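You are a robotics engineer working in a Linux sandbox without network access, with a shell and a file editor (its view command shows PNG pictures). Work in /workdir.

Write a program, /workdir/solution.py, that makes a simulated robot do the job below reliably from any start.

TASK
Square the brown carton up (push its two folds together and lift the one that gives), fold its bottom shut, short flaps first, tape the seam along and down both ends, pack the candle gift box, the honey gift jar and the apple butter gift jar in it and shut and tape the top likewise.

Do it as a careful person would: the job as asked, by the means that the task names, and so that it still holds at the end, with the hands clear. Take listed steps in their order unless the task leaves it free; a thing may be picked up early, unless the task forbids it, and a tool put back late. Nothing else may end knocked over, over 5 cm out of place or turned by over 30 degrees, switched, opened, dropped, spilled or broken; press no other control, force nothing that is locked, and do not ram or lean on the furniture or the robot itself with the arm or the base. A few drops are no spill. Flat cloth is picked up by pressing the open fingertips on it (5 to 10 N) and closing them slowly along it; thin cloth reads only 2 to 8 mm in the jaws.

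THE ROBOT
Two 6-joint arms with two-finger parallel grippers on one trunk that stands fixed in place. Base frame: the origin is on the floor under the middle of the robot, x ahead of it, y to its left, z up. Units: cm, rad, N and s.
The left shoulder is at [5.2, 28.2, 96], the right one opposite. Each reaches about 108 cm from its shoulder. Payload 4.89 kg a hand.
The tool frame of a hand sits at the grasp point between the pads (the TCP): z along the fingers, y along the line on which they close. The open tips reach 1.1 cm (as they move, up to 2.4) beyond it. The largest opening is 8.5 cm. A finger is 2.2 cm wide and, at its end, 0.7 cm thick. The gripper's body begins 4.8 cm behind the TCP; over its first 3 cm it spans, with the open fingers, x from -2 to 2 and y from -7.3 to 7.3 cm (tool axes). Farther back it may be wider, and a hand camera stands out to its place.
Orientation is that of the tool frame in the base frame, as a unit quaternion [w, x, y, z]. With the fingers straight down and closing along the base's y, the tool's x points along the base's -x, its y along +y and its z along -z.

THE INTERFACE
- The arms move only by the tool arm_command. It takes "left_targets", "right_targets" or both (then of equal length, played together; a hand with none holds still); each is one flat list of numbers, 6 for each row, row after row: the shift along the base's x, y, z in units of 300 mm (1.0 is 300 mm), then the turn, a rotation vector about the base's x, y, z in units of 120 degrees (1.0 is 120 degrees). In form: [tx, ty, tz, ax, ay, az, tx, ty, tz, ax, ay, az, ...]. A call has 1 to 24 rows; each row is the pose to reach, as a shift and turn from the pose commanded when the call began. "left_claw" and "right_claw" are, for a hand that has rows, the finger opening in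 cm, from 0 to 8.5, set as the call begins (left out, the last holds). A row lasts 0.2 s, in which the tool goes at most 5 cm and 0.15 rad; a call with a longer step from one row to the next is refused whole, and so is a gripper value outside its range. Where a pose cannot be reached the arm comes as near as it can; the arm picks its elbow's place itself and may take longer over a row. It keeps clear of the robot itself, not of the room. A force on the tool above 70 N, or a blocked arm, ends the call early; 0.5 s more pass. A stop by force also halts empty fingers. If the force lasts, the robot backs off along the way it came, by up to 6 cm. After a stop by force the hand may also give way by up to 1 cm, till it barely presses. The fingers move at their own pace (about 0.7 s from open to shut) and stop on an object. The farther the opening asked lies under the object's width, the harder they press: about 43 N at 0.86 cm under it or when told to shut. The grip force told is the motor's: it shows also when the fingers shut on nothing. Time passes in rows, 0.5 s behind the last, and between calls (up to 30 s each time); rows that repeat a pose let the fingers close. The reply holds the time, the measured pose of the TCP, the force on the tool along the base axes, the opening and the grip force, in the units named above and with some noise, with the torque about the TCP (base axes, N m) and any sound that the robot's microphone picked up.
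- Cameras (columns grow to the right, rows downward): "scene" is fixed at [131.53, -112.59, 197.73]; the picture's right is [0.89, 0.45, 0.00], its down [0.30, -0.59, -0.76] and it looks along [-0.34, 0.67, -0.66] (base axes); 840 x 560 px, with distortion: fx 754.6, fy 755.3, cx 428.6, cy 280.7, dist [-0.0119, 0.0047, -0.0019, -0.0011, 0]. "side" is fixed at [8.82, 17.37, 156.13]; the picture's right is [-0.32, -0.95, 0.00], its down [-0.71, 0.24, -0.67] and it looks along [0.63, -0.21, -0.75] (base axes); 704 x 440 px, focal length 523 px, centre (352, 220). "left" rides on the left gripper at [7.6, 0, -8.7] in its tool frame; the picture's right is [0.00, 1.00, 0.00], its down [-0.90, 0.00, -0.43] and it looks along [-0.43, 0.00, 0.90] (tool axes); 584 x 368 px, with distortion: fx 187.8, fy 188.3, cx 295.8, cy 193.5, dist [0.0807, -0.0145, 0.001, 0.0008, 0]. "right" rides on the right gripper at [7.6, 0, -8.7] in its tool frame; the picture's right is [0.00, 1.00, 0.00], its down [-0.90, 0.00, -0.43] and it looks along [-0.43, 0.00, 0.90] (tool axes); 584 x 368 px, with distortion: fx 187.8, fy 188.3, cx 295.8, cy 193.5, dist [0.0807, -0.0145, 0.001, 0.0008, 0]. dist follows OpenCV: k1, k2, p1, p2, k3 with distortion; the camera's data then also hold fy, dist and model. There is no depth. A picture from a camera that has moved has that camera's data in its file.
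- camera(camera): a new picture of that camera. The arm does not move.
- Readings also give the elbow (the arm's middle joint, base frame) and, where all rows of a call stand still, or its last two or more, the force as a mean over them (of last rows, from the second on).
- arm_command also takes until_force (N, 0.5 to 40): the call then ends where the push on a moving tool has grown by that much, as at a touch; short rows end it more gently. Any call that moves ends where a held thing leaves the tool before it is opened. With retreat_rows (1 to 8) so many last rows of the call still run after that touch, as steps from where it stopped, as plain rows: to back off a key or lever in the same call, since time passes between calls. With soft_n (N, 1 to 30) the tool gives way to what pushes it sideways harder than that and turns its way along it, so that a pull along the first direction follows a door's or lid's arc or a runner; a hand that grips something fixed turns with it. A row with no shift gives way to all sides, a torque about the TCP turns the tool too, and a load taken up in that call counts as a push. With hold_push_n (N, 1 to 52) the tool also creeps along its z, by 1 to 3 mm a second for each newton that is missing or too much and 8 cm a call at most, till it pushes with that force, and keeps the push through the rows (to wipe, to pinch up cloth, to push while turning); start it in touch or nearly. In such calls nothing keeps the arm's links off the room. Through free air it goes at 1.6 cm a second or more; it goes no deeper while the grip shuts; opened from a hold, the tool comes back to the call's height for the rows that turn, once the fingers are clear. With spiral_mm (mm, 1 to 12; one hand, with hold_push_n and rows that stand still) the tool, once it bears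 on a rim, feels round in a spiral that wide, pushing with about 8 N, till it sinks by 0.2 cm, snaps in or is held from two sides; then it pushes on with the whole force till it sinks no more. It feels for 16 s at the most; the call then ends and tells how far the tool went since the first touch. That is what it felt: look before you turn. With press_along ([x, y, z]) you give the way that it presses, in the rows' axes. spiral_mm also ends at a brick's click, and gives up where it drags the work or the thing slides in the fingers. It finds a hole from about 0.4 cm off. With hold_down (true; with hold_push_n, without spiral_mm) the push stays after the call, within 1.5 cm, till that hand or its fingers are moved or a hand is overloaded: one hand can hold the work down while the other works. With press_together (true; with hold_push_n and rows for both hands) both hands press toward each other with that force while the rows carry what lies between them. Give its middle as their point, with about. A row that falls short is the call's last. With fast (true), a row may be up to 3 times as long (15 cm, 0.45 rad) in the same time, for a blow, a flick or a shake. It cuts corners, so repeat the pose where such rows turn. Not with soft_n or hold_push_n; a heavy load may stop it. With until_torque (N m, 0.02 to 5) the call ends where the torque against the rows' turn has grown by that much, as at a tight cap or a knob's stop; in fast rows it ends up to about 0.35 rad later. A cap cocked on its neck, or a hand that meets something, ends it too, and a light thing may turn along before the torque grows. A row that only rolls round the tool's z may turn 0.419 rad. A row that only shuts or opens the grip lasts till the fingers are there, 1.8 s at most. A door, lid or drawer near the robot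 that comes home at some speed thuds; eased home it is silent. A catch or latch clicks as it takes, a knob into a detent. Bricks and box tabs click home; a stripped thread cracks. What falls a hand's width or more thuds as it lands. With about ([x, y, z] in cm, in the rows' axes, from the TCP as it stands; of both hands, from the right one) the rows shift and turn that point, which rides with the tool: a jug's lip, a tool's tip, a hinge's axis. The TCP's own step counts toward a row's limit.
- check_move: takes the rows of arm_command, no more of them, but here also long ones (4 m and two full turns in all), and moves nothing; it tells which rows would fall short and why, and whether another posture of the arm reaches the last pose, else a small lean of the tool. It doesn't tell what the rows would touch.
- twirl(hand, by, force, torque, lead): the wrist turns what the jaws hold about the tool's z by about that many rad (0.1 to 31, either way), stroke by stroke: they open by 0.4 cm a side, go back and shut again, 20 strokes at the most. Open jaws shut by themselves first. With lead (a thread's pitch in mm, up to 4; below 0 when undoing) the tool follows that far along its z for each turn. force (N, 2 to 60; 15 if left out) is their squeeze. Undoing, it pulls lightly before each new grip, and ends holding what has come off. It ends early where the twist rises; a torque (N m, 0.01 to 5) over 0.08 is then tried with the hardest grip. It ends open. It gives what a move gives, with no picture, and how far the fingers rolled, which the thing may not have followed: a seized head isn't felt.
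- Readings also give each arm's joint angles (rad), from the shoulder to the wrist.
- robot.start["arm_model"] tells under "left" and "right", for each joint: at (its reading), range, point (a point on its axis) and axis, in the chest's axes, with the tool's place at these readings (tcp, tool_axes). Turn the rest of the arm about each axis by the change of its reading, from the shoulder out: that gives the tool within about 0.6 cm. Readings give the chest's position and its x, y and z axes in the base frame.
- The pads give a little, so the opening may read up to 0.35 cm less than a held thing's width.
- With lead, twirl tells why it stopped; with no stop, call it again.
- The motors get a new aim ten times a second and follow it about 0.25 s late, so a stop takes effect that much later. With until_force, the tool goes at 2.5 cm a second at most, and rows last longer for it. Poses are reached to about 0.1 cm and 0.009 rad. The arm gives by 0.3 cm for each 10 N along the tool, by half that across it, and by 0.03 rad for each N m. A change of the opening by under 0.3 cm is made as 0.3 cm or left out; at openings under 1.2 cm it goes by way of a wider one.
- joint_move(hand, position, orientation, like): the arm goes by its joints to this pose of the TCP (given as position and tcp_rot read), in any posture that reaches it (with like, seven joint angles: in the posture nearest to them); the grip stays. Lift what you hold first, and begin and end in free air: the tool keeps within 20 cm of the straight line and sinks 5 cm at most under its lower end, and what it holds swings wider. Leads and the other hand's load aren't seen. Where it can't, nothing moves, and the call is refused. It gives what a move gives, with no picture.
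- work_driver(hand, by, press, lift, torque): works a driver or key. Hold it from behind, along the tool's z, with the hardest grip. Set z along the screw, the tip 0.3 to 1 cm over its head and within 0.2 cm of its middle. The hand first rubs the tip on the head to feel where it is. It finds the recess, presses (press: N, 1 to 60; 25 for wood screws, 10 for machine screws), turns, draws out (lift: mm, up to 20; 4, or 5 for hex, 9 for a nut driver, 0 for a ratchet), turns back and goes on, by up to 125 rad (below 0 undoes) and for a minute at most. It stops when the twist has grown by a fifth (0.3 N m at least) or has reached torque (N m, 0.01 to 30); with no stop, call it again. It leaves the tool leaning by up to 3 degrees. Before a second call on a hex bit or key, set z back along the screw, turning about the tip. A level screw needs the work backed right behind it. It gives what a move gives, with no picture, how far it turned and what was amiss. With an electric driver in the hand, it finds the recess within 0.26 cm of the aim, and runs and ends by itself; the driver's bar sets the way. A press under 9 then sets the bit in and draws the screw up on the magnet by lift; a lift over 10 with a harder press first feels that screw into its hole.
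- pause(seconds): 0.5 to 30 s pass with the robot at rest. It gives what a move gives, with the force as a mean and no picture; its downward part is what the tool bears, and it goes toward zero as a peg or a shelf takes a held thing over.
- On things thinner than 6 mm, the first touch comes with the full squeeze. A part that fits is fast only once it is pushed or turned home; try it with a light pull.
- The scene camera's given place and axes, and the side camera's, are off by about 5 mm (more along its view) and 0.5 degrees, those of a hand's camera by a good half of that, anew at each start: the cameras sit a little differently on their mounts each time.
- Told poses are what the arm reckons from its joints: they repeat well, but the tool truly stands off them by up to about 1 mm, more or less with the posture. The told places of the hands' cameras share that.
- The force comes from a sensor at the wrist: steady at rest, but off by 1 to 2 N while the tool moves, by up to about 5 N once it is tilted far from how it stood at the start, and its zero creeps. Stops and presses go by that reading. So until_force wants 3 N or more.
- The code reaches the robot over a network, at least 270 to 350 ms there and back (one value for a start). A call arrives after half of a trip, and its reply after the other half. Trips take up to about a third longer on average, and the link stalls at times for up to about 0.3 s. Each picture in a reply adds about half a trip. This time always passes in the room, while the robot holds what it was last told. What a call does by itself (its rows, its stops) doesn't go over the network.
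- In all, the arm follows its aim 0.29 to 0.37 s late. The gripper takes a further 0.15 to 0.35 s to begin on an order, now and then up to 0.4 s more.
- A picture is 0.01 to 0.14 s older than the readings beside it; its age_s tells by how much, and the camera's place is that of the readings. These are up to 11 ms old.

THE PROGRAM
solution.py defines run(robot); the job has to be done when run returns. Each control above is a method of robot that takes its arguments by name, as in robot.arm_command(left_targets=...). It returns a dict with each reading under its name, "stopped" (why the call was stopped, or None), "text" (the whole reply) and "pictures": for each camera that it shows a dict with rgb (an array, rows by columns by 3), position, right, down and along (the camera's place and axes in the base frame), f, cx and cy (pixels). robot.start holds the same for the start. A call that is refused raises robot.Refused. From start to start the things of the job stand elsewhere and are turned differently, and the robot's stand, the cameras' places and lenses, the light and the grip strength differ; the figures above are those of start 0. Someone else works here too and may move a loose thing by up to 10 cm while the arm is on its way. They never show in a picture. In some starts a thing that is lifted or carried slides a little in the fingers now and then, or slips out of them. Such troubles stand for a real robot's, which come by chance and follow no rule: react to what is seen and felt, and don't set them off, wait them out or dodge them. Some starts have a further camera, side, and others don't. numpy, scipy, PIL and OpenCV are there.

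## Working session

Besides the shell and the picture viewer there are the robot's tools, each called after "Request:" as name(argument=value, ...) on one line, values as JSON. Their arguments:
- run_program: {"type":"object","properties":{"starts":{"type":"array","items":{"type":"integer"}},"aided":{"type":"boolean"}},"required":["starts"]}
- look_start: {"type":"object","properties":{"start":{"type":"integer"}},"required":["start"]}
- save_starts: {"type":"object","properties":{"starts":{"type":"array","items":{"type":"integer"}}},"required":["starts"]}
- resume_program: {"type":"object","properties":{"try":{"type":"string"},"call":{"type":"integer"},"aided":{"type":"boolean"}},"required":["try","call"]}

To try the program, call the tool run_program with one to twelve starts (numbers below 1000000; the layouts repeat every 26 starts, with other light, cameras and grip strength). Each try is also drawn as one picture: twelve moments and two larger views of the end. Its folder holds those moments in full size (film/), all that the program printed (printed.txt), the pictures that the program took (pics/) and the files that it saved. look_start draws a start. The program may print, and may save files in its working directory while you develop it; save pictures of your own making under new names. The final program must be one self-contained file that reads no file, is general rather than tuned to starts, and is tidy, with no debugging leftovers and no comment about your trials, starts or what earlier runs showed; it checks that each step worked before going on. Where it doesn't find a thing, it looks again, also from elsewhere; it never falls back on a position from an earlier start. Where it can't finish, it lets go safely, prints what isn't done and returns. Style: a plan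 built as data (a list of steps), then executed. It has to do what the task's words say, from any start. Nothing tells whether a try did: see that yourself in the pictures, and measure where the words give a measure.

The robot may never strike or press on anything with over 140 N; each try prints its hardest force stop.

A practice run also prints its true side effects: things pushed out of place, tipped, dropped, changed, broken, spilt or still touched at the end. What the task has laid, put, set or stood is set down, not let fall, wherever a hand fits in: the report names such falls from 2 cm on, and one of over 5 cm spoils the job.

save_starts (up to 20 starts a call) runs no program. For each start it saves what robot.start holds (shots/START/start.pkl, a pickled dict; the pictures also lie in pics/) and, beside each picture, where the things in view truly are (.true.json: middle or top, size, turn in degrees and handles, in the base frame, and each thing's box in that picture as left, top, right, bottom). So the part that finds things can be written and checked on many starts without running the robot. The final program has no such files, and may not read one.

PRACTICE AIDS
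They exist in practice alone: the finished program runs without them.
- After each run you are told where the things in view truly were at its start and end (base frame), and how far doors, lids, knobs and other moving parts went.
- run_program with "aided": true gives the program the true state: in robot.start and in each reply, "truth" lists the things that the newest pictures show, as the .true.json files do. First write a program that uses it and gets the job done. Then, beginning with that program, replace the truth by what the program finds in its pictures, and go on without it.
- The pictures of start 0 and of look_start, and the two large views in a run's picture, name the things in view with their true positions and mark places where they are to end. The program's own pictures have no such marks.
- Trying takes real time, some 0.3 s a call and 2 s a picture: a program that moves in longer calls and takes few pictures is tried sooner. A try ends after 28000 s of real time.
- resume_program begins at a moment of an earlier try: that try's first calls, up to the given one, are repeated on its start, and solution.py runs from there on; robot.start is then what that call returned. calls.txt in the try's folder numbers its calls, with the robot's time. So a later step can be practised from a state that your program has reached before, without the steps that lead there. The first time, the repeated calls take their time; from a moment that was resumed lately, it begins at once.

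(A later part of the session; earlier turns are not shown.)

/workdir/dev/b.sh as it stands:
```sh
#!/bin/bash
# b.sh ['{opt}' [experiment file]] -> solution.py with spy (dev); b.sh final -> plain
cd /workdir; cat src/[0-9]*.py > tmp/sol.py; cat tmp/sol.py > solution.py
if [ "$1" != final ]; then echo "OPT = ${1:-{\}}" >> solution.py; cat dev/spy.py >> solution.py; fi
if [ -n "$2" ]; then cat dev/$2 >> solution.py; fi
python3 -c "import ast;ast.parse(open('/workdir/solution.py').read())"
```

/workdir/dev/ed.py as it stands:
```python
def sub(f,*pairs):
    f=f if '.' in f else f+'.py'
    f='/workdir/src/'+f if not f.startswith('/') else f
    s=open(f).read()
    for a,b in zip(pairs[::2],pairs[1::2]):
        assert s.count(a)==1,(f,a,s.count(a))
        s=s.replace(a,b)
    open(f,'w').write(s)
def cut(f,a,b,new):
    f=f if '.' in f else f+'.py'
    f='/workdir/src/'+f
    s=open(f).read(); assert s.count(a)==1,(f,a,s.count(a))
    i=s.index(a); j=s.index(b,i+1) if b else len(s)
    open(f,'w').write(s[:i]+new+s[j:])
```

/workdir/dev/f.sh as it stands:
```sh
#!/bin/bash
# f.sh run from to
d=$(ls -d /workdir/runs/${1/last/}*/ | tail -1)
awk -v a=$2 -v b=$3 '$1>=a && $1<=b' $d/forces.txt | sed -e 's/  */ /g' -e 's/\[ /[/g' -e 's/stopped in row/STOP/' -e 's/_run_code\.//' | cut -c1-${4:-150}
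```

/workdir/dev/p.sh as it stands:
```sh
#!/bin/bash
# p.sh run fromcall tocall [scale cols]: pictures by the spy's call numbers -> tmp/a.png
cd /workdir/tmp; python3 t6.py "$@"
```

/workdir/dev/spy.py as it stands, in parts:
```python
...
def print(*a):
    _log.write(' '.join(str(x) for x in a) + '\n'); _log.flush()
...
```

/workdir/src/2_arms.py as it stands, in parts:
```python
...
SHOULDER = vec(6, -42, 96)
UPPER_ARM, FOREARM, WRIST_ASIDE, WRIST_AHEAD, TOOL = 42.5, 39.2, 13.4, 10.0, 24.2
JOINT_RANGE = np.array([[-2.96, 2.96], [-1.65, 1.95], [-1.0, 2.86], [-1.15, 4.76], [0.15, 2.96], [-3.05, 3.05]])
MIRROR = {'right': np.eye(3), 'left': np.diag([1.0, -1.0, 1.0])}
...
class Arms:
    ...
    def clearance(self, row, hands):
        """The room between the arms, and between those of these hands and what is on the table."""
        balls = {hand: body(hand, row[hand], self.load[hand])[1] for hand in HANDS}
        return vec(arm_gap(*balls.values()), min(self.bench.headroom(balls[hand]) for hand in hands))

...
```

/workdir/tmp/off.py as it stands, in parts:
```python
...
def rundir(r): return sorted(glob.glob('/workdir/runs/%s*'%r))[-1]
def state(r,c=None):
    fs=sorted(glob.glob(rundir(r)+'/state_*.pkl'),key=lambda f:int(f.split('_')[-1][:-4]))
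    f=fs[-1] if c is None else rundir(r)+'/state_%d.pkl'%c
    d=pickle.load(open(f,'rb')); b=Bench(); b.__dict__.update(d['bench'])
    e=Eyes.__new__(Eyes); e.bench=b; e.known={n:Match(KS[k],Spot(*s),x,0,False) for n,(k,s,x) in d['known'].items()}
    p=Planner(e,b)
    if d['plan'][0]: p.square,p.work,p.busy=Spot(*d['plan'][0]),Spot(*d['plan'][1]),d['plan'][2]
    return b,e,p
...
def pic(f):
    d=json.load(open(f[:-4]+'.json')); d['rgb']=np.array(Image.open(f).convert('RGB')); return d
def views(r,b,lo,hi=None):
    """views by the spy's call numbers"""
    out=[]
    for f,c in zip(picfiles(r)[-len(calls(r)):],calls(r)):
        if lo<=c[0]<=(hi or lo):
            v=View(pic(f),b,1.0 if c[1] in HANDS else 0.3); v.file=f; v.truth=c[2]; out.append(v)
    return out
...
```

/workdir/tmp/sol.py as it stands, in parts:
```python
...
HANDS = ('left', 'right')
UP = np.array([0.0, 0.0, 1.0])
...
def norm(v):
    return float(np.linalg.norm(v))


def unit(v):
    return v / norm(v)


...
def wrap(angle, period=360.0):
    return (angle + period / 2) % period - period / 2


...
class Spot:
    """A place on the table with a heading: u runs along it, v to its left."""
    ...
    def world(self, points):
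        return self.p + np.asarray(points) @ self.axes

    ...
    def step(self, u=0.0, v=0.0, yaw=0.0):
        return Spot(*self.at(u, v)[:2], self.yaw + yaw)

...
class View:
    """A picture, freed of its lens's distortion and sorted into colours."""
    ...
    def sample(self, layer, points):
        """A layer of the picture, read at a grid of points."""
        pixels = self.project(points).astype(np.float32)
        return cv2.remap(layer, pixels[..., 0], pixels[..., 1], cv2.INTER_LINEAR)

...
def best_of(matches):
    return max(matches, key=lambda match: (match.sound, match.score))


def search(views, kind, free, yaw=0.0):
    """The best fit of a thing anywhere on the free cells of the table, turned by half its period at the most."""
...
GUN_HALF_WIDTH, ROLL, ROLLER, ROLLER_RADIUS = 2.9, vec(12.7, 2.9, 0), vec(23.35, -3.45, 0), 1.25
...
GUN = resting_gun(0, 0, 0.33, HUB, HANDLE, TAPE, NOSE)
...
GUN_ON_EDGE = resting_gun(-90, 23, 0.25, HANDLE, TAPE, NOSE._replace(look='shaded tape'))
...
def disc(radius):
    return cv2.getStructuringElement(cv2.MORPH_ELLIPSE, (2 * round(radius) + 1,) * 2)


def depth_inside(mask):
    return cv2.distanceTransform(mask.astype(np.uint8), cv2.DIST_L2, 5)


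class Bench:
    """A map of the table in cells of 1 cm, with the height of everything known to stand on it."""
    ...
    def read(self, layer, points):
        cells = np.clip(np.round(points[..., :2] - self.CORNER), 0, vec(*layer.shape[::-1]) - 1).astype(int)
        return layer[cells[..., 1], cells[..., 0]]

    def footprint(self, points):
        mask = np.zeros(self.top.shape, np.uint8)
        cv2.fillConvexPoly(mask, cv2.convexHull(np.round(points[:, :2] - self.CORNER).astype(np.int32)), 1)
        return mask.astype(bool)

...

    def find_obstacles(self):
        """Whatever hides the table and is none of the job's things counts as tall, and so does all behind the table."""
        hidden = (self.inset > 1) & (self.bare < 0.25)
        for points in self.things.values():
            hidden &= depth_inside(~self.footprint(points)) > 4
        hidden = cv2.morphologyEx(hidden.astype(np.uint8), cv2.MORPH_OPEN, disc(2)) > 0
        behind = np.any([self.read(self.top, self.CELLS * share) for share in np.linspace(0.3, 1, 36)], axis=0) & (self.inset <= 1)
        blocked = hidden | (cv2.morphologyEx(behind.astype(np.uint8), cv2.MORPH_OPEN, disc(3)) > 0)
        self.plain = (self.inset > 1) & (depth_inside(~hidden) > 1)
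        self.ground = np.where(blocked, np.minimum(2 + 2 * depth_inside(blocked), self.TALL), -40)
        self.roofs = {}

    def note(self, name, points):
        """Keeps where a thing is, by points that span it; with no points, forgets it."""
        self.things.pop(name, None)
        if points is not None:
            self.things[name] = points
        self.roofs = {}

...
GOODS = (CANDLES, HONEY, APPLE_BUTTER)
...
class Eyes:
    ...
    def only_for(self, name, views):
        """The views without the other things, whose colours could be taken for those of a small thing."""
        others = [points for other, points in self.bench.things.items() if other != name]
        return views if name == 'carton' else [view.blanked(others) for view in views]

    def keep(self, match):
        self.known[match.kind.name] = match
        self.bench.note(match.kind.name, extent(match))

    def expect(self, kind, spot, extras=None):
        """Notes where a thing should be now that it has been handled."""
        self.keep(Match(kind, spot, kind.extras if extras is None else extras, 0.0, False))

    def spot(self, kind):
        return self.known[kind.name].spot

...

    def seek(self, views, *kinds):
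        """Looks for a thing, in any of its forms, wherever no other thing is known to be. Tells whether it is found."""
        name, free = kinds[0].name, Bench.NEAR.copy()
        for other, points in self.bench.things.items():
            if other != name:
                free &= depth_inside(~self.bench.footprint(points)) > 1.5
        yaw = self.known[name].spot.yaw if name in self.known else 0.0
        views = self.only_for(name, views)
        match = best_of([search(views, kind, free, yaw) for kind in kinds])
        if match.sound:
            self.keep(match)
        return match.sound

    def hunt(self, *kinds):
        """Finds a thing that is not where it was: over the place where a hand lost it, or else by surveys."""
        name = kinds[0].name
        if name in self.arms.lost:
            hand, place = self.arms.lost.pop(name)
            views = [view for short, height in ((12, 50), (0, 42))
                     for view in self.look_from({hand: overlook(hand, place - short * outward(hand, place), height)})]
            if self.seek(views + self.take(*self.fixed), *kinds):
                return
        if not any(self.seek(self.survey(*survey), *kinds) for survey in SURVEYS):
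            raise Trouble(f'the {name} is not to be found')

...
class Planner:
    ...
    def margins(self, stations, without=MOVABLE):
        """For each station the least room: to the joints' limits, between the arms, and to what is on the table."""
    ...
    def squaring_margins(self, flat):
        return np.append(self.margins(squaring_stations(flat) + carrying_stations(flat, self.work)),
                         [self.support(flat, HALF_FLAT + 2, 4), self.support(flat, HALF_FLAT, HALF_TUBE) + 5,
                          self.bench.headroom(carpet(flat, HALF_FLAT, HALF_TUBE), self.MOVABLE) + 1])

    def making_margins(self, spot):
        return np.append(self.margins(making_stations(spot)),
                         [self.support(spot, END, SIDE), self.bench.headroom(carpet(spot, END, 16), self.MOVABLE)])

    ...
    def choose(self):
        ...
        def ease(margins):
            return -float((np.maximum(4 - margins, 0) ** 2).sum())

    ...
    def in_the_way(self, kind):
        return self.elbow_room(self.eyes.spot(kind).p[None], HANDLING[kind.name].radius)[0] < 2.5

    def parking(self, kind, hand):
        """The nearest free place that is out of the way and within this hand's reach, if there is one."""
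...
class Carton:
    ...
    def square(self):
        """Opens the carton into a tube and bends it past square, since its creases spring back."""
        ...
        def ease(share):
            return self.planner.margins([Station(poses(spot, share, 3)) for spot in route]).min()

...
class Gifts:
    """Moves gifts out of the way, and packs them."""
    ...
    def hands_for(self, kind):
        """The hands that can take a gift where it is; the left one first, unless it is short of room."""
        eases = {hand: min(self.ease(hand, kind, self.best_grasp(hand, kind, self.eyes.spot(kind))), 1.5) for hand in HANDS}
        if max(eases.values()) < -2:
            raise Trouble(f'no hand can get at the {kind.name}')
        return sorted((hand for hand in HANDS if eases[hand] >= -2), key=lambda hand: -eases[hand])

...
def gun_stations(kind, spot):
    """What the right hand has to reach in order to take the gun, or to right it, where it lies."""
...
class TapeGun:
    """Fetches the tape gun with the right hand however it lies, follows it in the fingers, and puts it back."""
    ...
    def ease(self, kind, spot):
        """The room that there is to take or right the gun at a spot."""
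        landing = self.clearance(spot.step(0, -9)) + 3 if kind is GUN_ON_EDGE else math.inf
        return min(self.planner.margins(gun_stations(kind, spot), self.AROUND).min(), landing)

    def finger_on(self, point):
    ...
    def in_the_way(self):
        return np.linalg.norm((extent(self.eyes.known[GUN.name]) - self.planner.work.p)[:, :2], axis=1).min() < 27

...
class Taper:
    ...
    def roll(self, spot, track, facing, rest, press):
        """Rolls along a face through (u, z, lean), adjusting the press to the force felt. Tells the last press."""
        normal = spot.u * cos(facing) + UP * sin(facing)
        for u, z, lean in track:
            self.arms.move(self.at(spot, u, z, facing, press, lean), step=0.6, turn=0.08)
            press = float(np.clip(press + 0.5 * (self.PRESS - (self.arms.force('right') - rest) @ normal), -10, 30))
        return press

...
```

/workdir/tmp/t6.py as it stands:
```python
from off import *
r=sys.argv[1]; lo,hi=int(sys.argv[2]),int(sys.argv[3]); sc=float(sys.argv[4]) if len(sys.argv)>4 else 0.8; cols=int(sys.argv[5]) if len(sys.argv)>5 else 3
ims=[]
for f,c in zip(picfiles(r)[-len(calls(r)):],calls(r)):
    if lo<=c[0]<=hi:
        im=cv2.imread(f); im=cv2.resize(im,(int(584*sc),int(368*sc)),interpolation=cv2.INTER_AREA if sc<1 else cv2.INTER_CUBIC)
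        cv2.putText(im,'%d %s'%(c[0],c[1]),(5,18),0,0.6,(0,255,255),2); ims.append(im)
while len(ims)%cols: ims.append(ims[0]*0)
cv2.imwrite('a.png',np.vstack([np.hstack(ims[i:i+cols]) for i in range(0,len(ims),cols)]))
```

View /workdir/tmp/a.png

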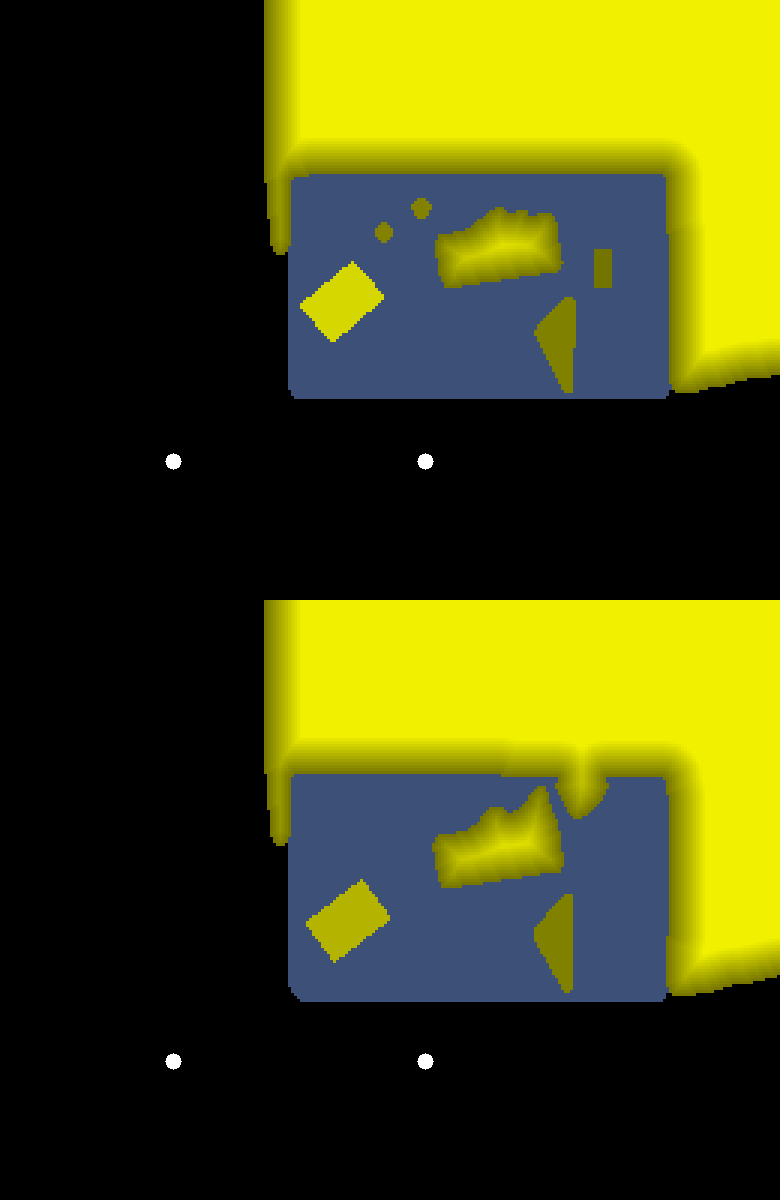

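```bash
cd /workdir/tmp; grep -h -o '"name": "leaflet"[^}]*' ../runs/061_start20/truth.jsonl | head -1; cat > t25.py <<'E'
from off import *
ims=[]
for r in sys.argv[1:]:
    b,e,p=state(r,10)
    vs=views(r,b,1,10)+[View(pic(f),b,1.0 if f.split('_')[-1][:-4] in HANDS else 0.3) for f in glob.glob(rundir(r)+'/pics/000_*.png')]
    if not 'side' in r: pass
    levels=np.arange(0,29,2)
    free=np.array([sum(v.trust*v.sample(v.colours['table'],b.CELLS+UP*z) for v in vs)>0.25 for z in levels])
    hull=np.where(free.any(axis=0),levels[free.argmax(axis=0)],28)*(b.inset>1)
    row=[]
    c=b.CELLS[(b.ground>0)&(b.inset>3)].mean(axis=0); i,j=(c[:2]-b.CORNER).astype(int)
    for h in (np.maximum(b.ground,0)*(b.inset>1),hull):
        im=cv2.applyColorMap((h*9).astype(np.uint8),cv2.COLORMAP_JET); im[b.inset<=1]=0
        im=cv2.resize(im[j-35:j+35,i-35:i+35],None,fx=4,fy=4,interpolation=cv2.INTER_NEAREST)
        row.append(np.rot90(im,1)[:,::-1])
    ims.append(np.vstack(row)); print(r,len(vs))
cv2.imwrite('a.png',np.hstack(ims))
E
python3 t25.py 062_start30 062_start26 062_start27 062_start29 062_start36
```

```text
"name": "leaflet", "centre": [110.9, 4.9, 87.3], "size": [42.0, 19.3, 26.5], "yaw": -45.0, "tilt": 0, "foot_top_z": [74.0, 100.5]Traceback (most recent call last):
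  File "/workdir/tmp/t25.py", line 4, in <module>
    b,e,p=state(r,10)
          ~~~~~^^^^^^
  File "/workdir/tmp/off.py", line 10, in state
    d=pickle.load(open(f,'rb')); b=Bench(); b.__dict__.update(d['bench'])
                  ~~~~^^^^^^^^
FileNotFoundError: [Errno 2] No such file or directory: '/workdir/runs/062_start30/state_10.pkl'
```

View /workdir/tmp/a.png

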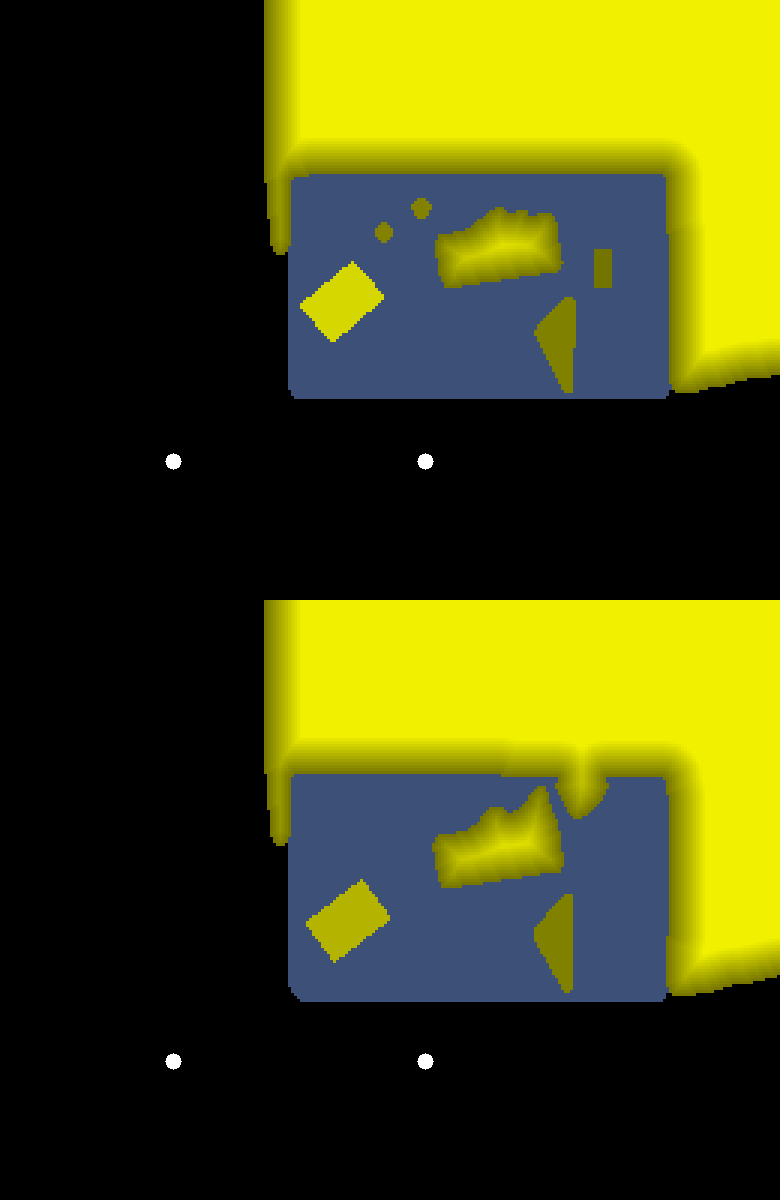

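```bash
cd /workdir/tmp; python3 - <<'E'
s=open('off.py').read()
s=s.replace("f=fs[-1] if c is None else rundir(r)+'/state_%d.pkl'%c","f=fs[-1] if c is None else next(f for f in fs if int(f.split('_')[-1][:-4])>=c)")
open('off.py','w').write(s)
E
sed -i 's/vs=views(r,b,1,10)/vs=views(r,b,1,12)/' t25.py; python3 t25.py 062_start30 062_start26 062_start27 062_start29 062_start36
```

```text
062_start30 14
062_start26 14
062_start27 14
062_start29 14
062_start36 14
```

View /workdir/tmp/a.png

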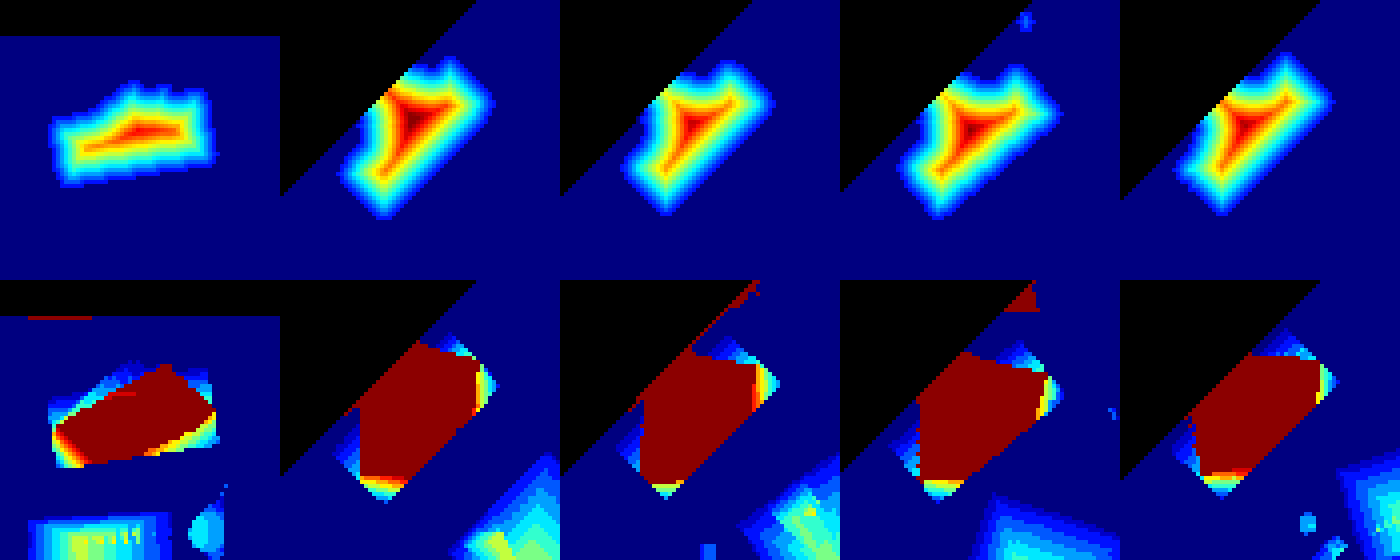

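```bash
cd /workdir/dev; python3 - <<'E'
from ed import *
cut('4_bench','    def find_obstacles(self):','    def note(','''    def slope_over(self, points):
        """The heights of an unknown thing that covers these points: it rises steeply from its edge before the robot."""
        corners = cv2.approxPolyDP(cv2.convexHull(points[:, :2].astype(np.float32)), 1.5, True)[:, 0]
        inward = (np.roll(corners, -1, axis=0) - corners) @ np.array([[0, 1], [-1, 0]])
        front = np.argmax(np.linalg.norm(inward, axis=1) * ((inward * corners).sum(axis=1) > 0))
        depth = (self.CELLS[..., :2] - corners[front]) @ unit(inward[front])
        return np.where(self.footprint(points), np.maximum(2 + 2 * depth, 2), -40)

    def find_obstacles(self):
        """Whatever hides the table and is none of the job's things counts as tall, and so does all behind the table."""
        hidden = (self.inset > 1) & (self.bare < 0.25)
        for points in self.things.values():
            hidden &= depth_inside(~self.footprint(points)) > 4
        count, labels = cv2.connectedComponents(cv2.morphologyEx(hidden.astype(np.uint8), cv2.MORPH_OPEN, disc(2)))
        behind = np.any([self.read(self.top, self.CELLS * share) for share in np.linspace(0.3, 1, 36)], axis=0)
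        behind = cv2.morphologyEx((behind & (self.inset <= 1)).astype(np.uint8), cv2.MORPH_OPEN, disc(3)) > 0
        slopes = [self.slope_over(self.CELLS[labels == label]) for label in range(1, count)]
        self.ground = np.minimum(np.max([np.where(behind, 2 + 2 * depth_inside(behind), -40), *slopes], axis=0), self.TALL)
        self.plain = (self.inset > 1) & (depth_inside(labels == 0) > 1)
        self.roofs = {}

''')
E
cd ..; dev/b.sh; sed -n '/204 tape/,$p' runs/062_start36/log.txt | grep -E "gun|do " | head -14 | cut -c1-120; dev/f.sh 062_start36 345 361 140; dev/p.sh 062_start36 342 366 0.8 3
```

```text
tape the bottom: the tape gun has slipped from the right hand
   see 214 gun-edge 100.5 -48.8 121  s256.12 
   seek 214 tape gun True
   see 344 gun-edge 100.6 -48.9 120  s185.96 
   do 345 tip
   see 352 gun-plate 109.3 -44.4 121  s40.09 
   see 354 gun-plate 109.2 -44.4 121  s38.00 
   do 355 drag
   see 366 gun-plate 108.3 -44.4 114  s39.03 
   do 367 drag
   see 378 gun-plate 107.6 -44.5 110  s37.98 
   do 379 drag
   see 390 gun-plate 107.2 -44.4 108  s36.00 
   do 391 drag
345 960 make_ready.travel l [-43.2 29.4 34. ] F[0 -1 1] w8.5 g0 r [43.9 -2. 24.7] F[-1 0 -1] w8.5 g0 
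346 964 tip.travel l [-43.2 29.4 34. ] F[0 -1 1] w8.5 g0 r [37.9 -8.6 21.4] F[0 0 -1] w0.0 g19 
347 969 tip.approach l [-43.2 29.4 34. ] F[0 -1 1] w8.5 g0 r [37.9 -8.6 10.6] F[-1 0 -1] w0.0 g19 
348 975 make_ready.tip l [-43.2 29.4 34. ] F[0 -1 0] w8.5 g0 r [40.9 1.9 12.8] F[0 0 -1] w0.0 g20 
349 977 make_ready.tip l [-43.2 29.4 34. ] F[0 -1 0] w8.5 g0 r [41.5 3.8 12.7] F[0 0 -2] w0.0 g19 
350 978 make_ready.tip l [-43.2 29.4 34. ] F[0 -1 1] w8.5 g0 r [41.5 3.8 20.7] F[0 0 -2] w0.0 g20 
351 980 look_from.travel l [-43.2 29.4 34. ] F[0 -1 1] w8.5 g0 r [43.2 4.1 24.3] F[0 0 -2] w8.5 g0 
353 982 look_from.travel l [-43.2 29.4 34. ] F[0 -1 1] w8.5 g0 r [43.8 4.5 24.3] F[0 -1 -2] w8.5 g0 
355 984 make_ready.travel l [-43.2 29.4 34. ] F[-1 -1 1] w8.5 g0 r [43.8 4.5 24.3] F[0 0 -1] w8.5 g0 
356 991 drag.travel l [-43.2 29.4 34. ] F[-1 -1 1] w8.5 g0 r [58.3 1.1 13.7] F[0 -1 -1] w0.0 g20 
357 992 drag.travel l [-43.2 29.4 34. ] F[0 -1 1] w8.5 g0 r [58.3 1.1 13.7] F[0 -1 -2] w0.0 g20 
358 994 make_ready.drag l [-43.2 29.4 34. ] F[0 -1 1] w8.5 g0 r [60.3 3.3 9.1] F[0 -1 -2] w0.0 g21 
359 998 drag.feel l [-43.2 29.4 34. ] F[0 -1 1] w8.5 g0 r [60.4 3.3 5.1] F[1 -1 0] w0.0 g21 
360 1001 let_go.back_off l [-43.2 29.4 34. ] F[0 -1 1] w8.5 g0 r [60.3 3.3 17. ] F[0 -1 -2] w0.0 g20 
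361 1007 look_from.travel l [-26.5 17. 26.8] F[1 1 1] w8.5 g0 r [39.8 5. 17. ] F[1 0 -1] w8.5 g0 
```

View /workdir/tmp/a.png

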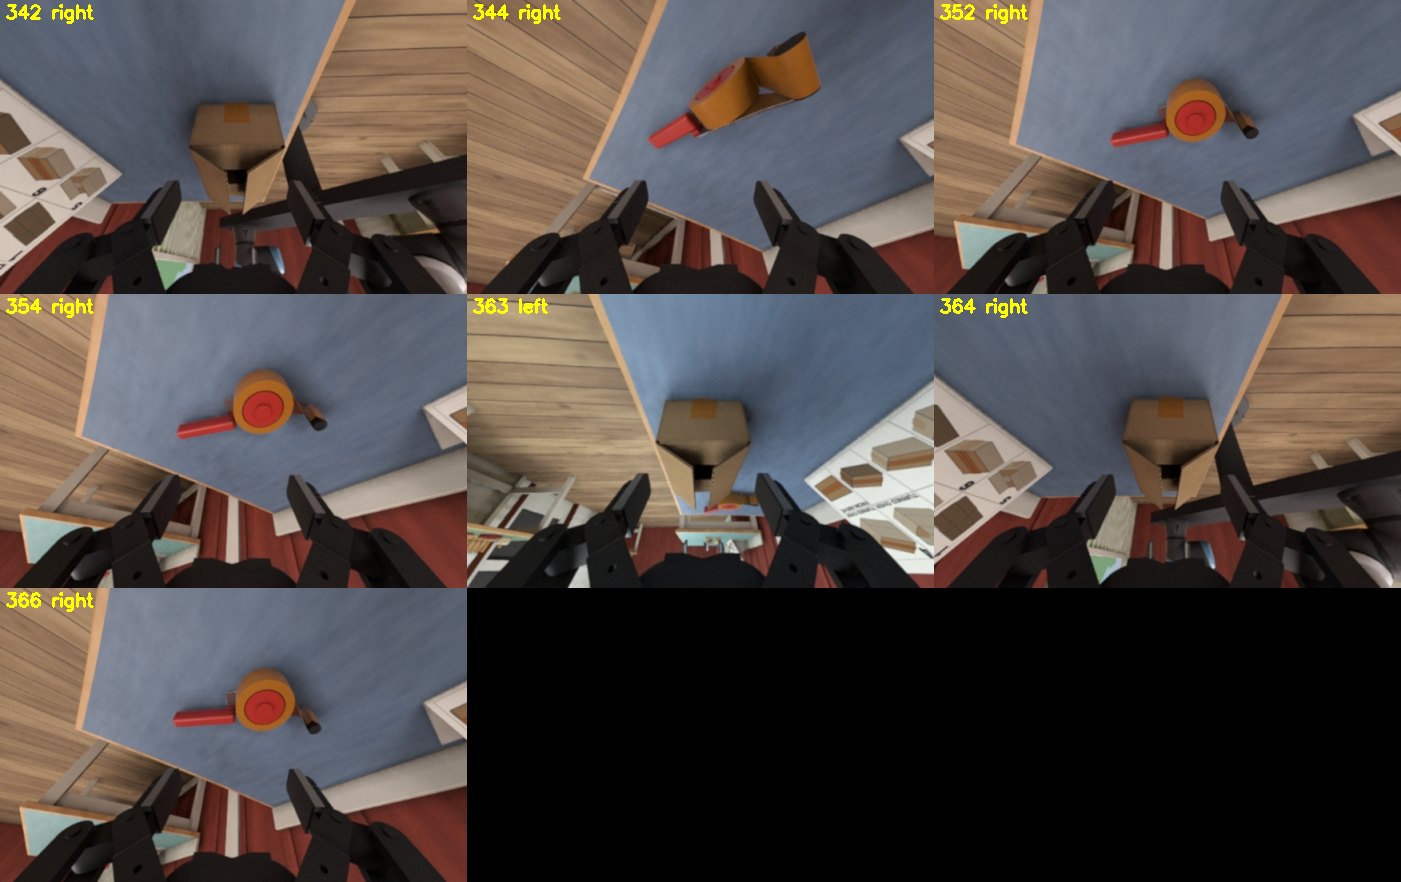

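```bash
cd /workdir/dev; python3 - <<'E'
from ed import *
cut('5_eyes','    def seek(self, views, *kinds):','    def hunt(','''    def searches(self, views, kinds):
        """The best fit for each form of a thing, wherever no other thing is known to be."""
        name, free = kinds[0].name, Bench.NEAR.copy()
        for other, points in self.bench.things.items():
            if other != name:
                free &= depth_inside(~self.bench.footprint(points)) > 1.5
        yaw = self.known[name].spot.yaw if name in self.known else 0.0
        return [search(views, kind, free, yaw) for kind in kinds]

    def seek(self, views, *kinds):
        """Looks for a thing anywhere in the views, and tells whether it is found."""
        match = best_of(self.searches(self.only_for(kinds[0].name, views), kinds))
        if match.sound:
            self.keep(match)
        return match.sound

''')
sub('5_eyes','''            if match.sound:
                self.keep(match)
                if match''','''            if match.kind is not kinds[0]:
                match = best_of([match, *self.searches(views, kinds)])
            if match.sound:
                self.keep(match)
                if match''')
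sub('8b_gun','''        landing = self.clearance(spot.step(0, -9)) + 3 if kind is GUN_ON_EDGE else math.inf
        return min(self.planner.margins(gun_stations(kind, spot), self.AROUND).min(), landing)
''','''        ease = self.planner.margins(gun_stations(kind, spot), self.AROUND).min()
        if kind is GUN_ON_EDGE:
            landing = spot.step(0, -9)
            return min(ease, self.clearance(landing) + 3, FINGER_REACH - norm((landing.world(ROLL) - SHOULDER)[:2]))
        return ease
''')
sub('1_base','JOINT_RANGE =','FINGER_REACH = 109.0\nJOINT_RANGE =')
E
cd ..; dev/b.sh; cd tmp; cat > t26.py <<'E'
from off import *
done={}
for d in sorted(glob.glob('/workdir/runs/05[3-6]*')+glob.glob('/workdir/runs/06[12]*'),reverse=True):
    r=os.path.basename(d); n=int(r.split('start')[1])%26
    if n in done or len(glob.glob(d+'/state_*'))<3: continue
    done[n]=r
for n in sorted(done)[int(sys.argv[1])::2]:
    r=done[n]; b,e,p=state(r,13); b,e,p0=state(r,9); b,e,p=state(r,9)
    old=open(rundir(r)+'/log.txt').read().split('   square ')[1].split('\n')[0]
    b.find_obstacles()
    try: p.choose()
    except Trouble as t: print(t)
    g=TapeGun(None,e,p); G=Gifts(None,e,p,None)
    mm=p.making_margins(p.work); sm=p.squaring_margins(p.square)
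    park=[]
    for k in GOODS:
        if p.in_the_way(k):
            h=G.hands_for(k)[0]; q=p.parking(k,h); park.append(h[0]+str(q if q is None else q[:2].astype(int)))
            if q is not None: e.expect(k,Spot(*q[:2]))
    print(n,old.split('work')[1],'-> sq m%.1f'%sm.min(),'work %.0f %.0f %.0f m%.1f'%(*p.work.p[:2],wrap(p.work.yaw),mm.min()),'gun %.1f'%g.ease(GUN,e.spot(GUN)),*park)
E
python3 t26.py 0 > o0.txt & python3 t26.py 1 > o1.txt; wait; sort -n o0.txt o1.txt
```

```text
0  66 -7 -45 m4.0 -> sq m3.9 work 66 -7 -45 m4.0 gun 2.9 l[62 26] l[80 22] l[42 20]
1  65 -10 -45 m3.9 -> sq m3.8 work 65 -10 -45 m3.9 gun -1.6 l[80 20] l[36  8] l[60 18]
2  65 -9 -45 m3.9 -> sq m4.0 work 65 -9 -45 m3.9 gun -1.2 l[70 26] l[36 10] l[54 22]
3  66 -9 -44 m3.9 -> sq m4.8 work 66 -9 -44 m3.9 gun -7.8 l[66 26] l[38 12] l[48 22]
4  59 -15 -51 m4.2 -> sq m3.8 work 59 -14 -51 m2.4 gun 5.4 lNone lNone lNone
5  68 -5 -45 m1.0 -> sq m3.6 work 68 -5 -45 m1.0 gun -1.4 l[52 32] l[42 18]
6  68 -5 -45 m1.0 -> sq m4.0 work 68 -5 -45 m1.0 gun -6.0 l[64 38] l[48 28] l[80 36]
7  68 -5 -45 m1.0 -> sq m3.8 work 68 -5 -45 m1.0 gun -9.8 l[90 20] l[58 24] l[72 28]
8  66 -9 -44 m4.0 -> sq m3.9 work 66 -9 -44 m4.0 gun 2.5 l[56 24] l[36 10] l[72 20]
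9  67 -6 -45 m3.8 -> sq m4.0 work 67 -6 -45 m3.8 gun -13.4 l[74 26] l[58 30] l[46 24]
10  66 -9 -44 m4.0 -> sq m2.2 work 66 -9 -44 m4.0 gun -7.6 r[62 24] l[74 36] l[40 14]
11  66 -9 -44 m4.0 -> sq m3.9 work 66 -9 -44 m4.0 gun 3.5 l[46 26] l[36 10]
12  67 -9 -41 m4.0 -> sq m3.9 work 65 -10 -44 m3.9 gun 1.5 l[58 22] l[74 24] l[36  2]
13  54 -19 -59 m3.2 -> sq m4.0 work 59 -15 -51 m3.9 gun 9.2 lNone l[32 -4] l[ 32 -28]
14  68 -7 -42 m4.0 -> sq m3.9 work 67 -7 -45 m4.0 gun -2.3 l[78 26] l[58 22]
15  67 -6 -39 m4.0 -> sq m4.0 work 66 -7 -45 m4.0 gun 3.8 l[62 34] l[38 14] l[44 28]
16  66 -7 -45 m4.2 -> sq m3.9 work 66 -7 -45 m4.2 gun 8.1 l[58 32] l[36 14] l[42 28]
17  67 -7 -45 m3.6 -> sq m3.6 work 67 -7 -45 m3.6 gun -3.6 l[58 26] l[74 22]
18  66 -8 -45 m3.8 -> sq m2.7 work 66 -8 -45 m3.8 gun 5.3 l[54 26] l[38 22]
19  67 -7 -45 m3.6 -> sq m4.3 work 67 -7 -45 m3.6 gun -13.0 l[62 30] l[44 24] l[54 42]
20  65 -10 -44 m4.2 -> sq m3.9 work 65 -10 -44 m4.2 gun 0.9 l[58 22] l[78 16] l[38 12]
21  67 -7 -45 m4.0 -> sq m4.3 work 67 -7 -45 m4.0 gun -2.9 l[36 18] l[50 26]
22  65 -9 -45 m3.9 -> sq m3.9 work 65 -9 -45 m3.9 gun 2.0 l[70 24] l[54 20] l[40 14]
23  66 -9 -44 m3.9 -> sq m3.9 work 66 -9 -44 m3.9 gun 9.2 l[52 30] l[66 38]
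24  67 -5 -45 m1.0 -> sq m2.8 work 67 -5 -45 m1.0 gun -8.7 l[68 30] l[52 26] l[42 18]
25  67 -7 -45 m3.6 -> sq m4.0 work 67 -7 -45 m3.6 gun -22.4 l[80 26] l[62 22] l[42 18]Traceback (most recent call last):
  File "<stdin>", line 34, in <module>
  File "/workdir/dev/ed.py", line 6, in sub
    assert s.count(a)==1,(f,a,s.count(a))
           ^^^^^^^^^^^^^
AssertionError: ('/workdir/src/1_base.py', 'JOINT_RANGE =', 0)
```

```bash
cd /workdir/dev; python3 - <<'E'
from ed import *
sub('2_arms','JOINT_RANGE =','FINGER_REACH = 109.0\nJOINT_RANGE =')
E
cd ..; dev/b.sh; cd tmp; cat > t27.py <<'E'
from off import *
for r in sys.argv[1:]:
    b,e,p=state(r,9); b.find_obstacles(); p.choose(); G=Gifts(None,e,p,None)
    print(r,'sq',p.square.p[:2].round(),round(p.square.yaw),p.making_margins(p.work).round(1))
    for k in sorted(GOODS, key=lambda kind: -norm(e.spot(kind).p - p.work.p)):
        if p.in_the_way(k):
            qs=[(h,p.parking(k,h)) for h in G.hands_for(k)]; print(k.name,e.spot(k).p[:2].round(),qs)
            q=[q for h,q in qs if q is not None]
            if q: e.expect(k,Spot(*q[0][:2]))
E
python3 t27.py 062_start30 $(basename $(ls -d ../runs/05[4-6]_start13 | tail -1))
```

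```text
062_start30 sq [ 46. -28.] -74 [ 3.4  4.4  6.4  8.4  6.4  4.8  9.1 14.6  7.5  5.4  9.9 11.4 11.6  8.6
  5.4  5.2  8.4 14.6  6.8  6.2 10.6  8.5 11.6  6.9  5.1  5.4  5.4 13.4
  2.4  4.4  3.2  4.4 16.3 26.  16.  27.3 16.4  8.5  4.   8.5]
apple butter gift jar [ 35. -28.] [('left', None), ('right', array([ 88., -20.,  74.]))]
honey gift jar [ 48. -30.] [('left', None), ('right', array([ 68., -98.,  74.]))]
candle gift box [ 46. -14.] [('left', None), ('right', array([  46., -106.,   74.]))]
055_start13 sq [ 57. -50.] -89 [ 4.8  4.8  8.5 10.5  6.5  4.4 11.8 14.5  6.6  4.5  9.  20.4 11.6  8.6
  5.9  6.1  8.6 14.5  6.6  5.3 10.6 17.6 11.6  7.5  5.9  6.1  5.5 13.4
  3.9  5.4  3.9  6.8 15.1 26.  14.9 27.2 15.3  9.   5.   8.5]
apple butter gift jar [ 39. -28.] [('left', array([ 32., -28.,  74.])), ('right', array([ 32., -28.,  74.]))]
honey gift jar [ 47. -32.] [('left', array([32., -4., 74.])), ('right', array([32., -4., 74.]))]
candle gift box [ 60. -21.] [('left', None), ('right', array([  64., -108.,   74.]))]
```

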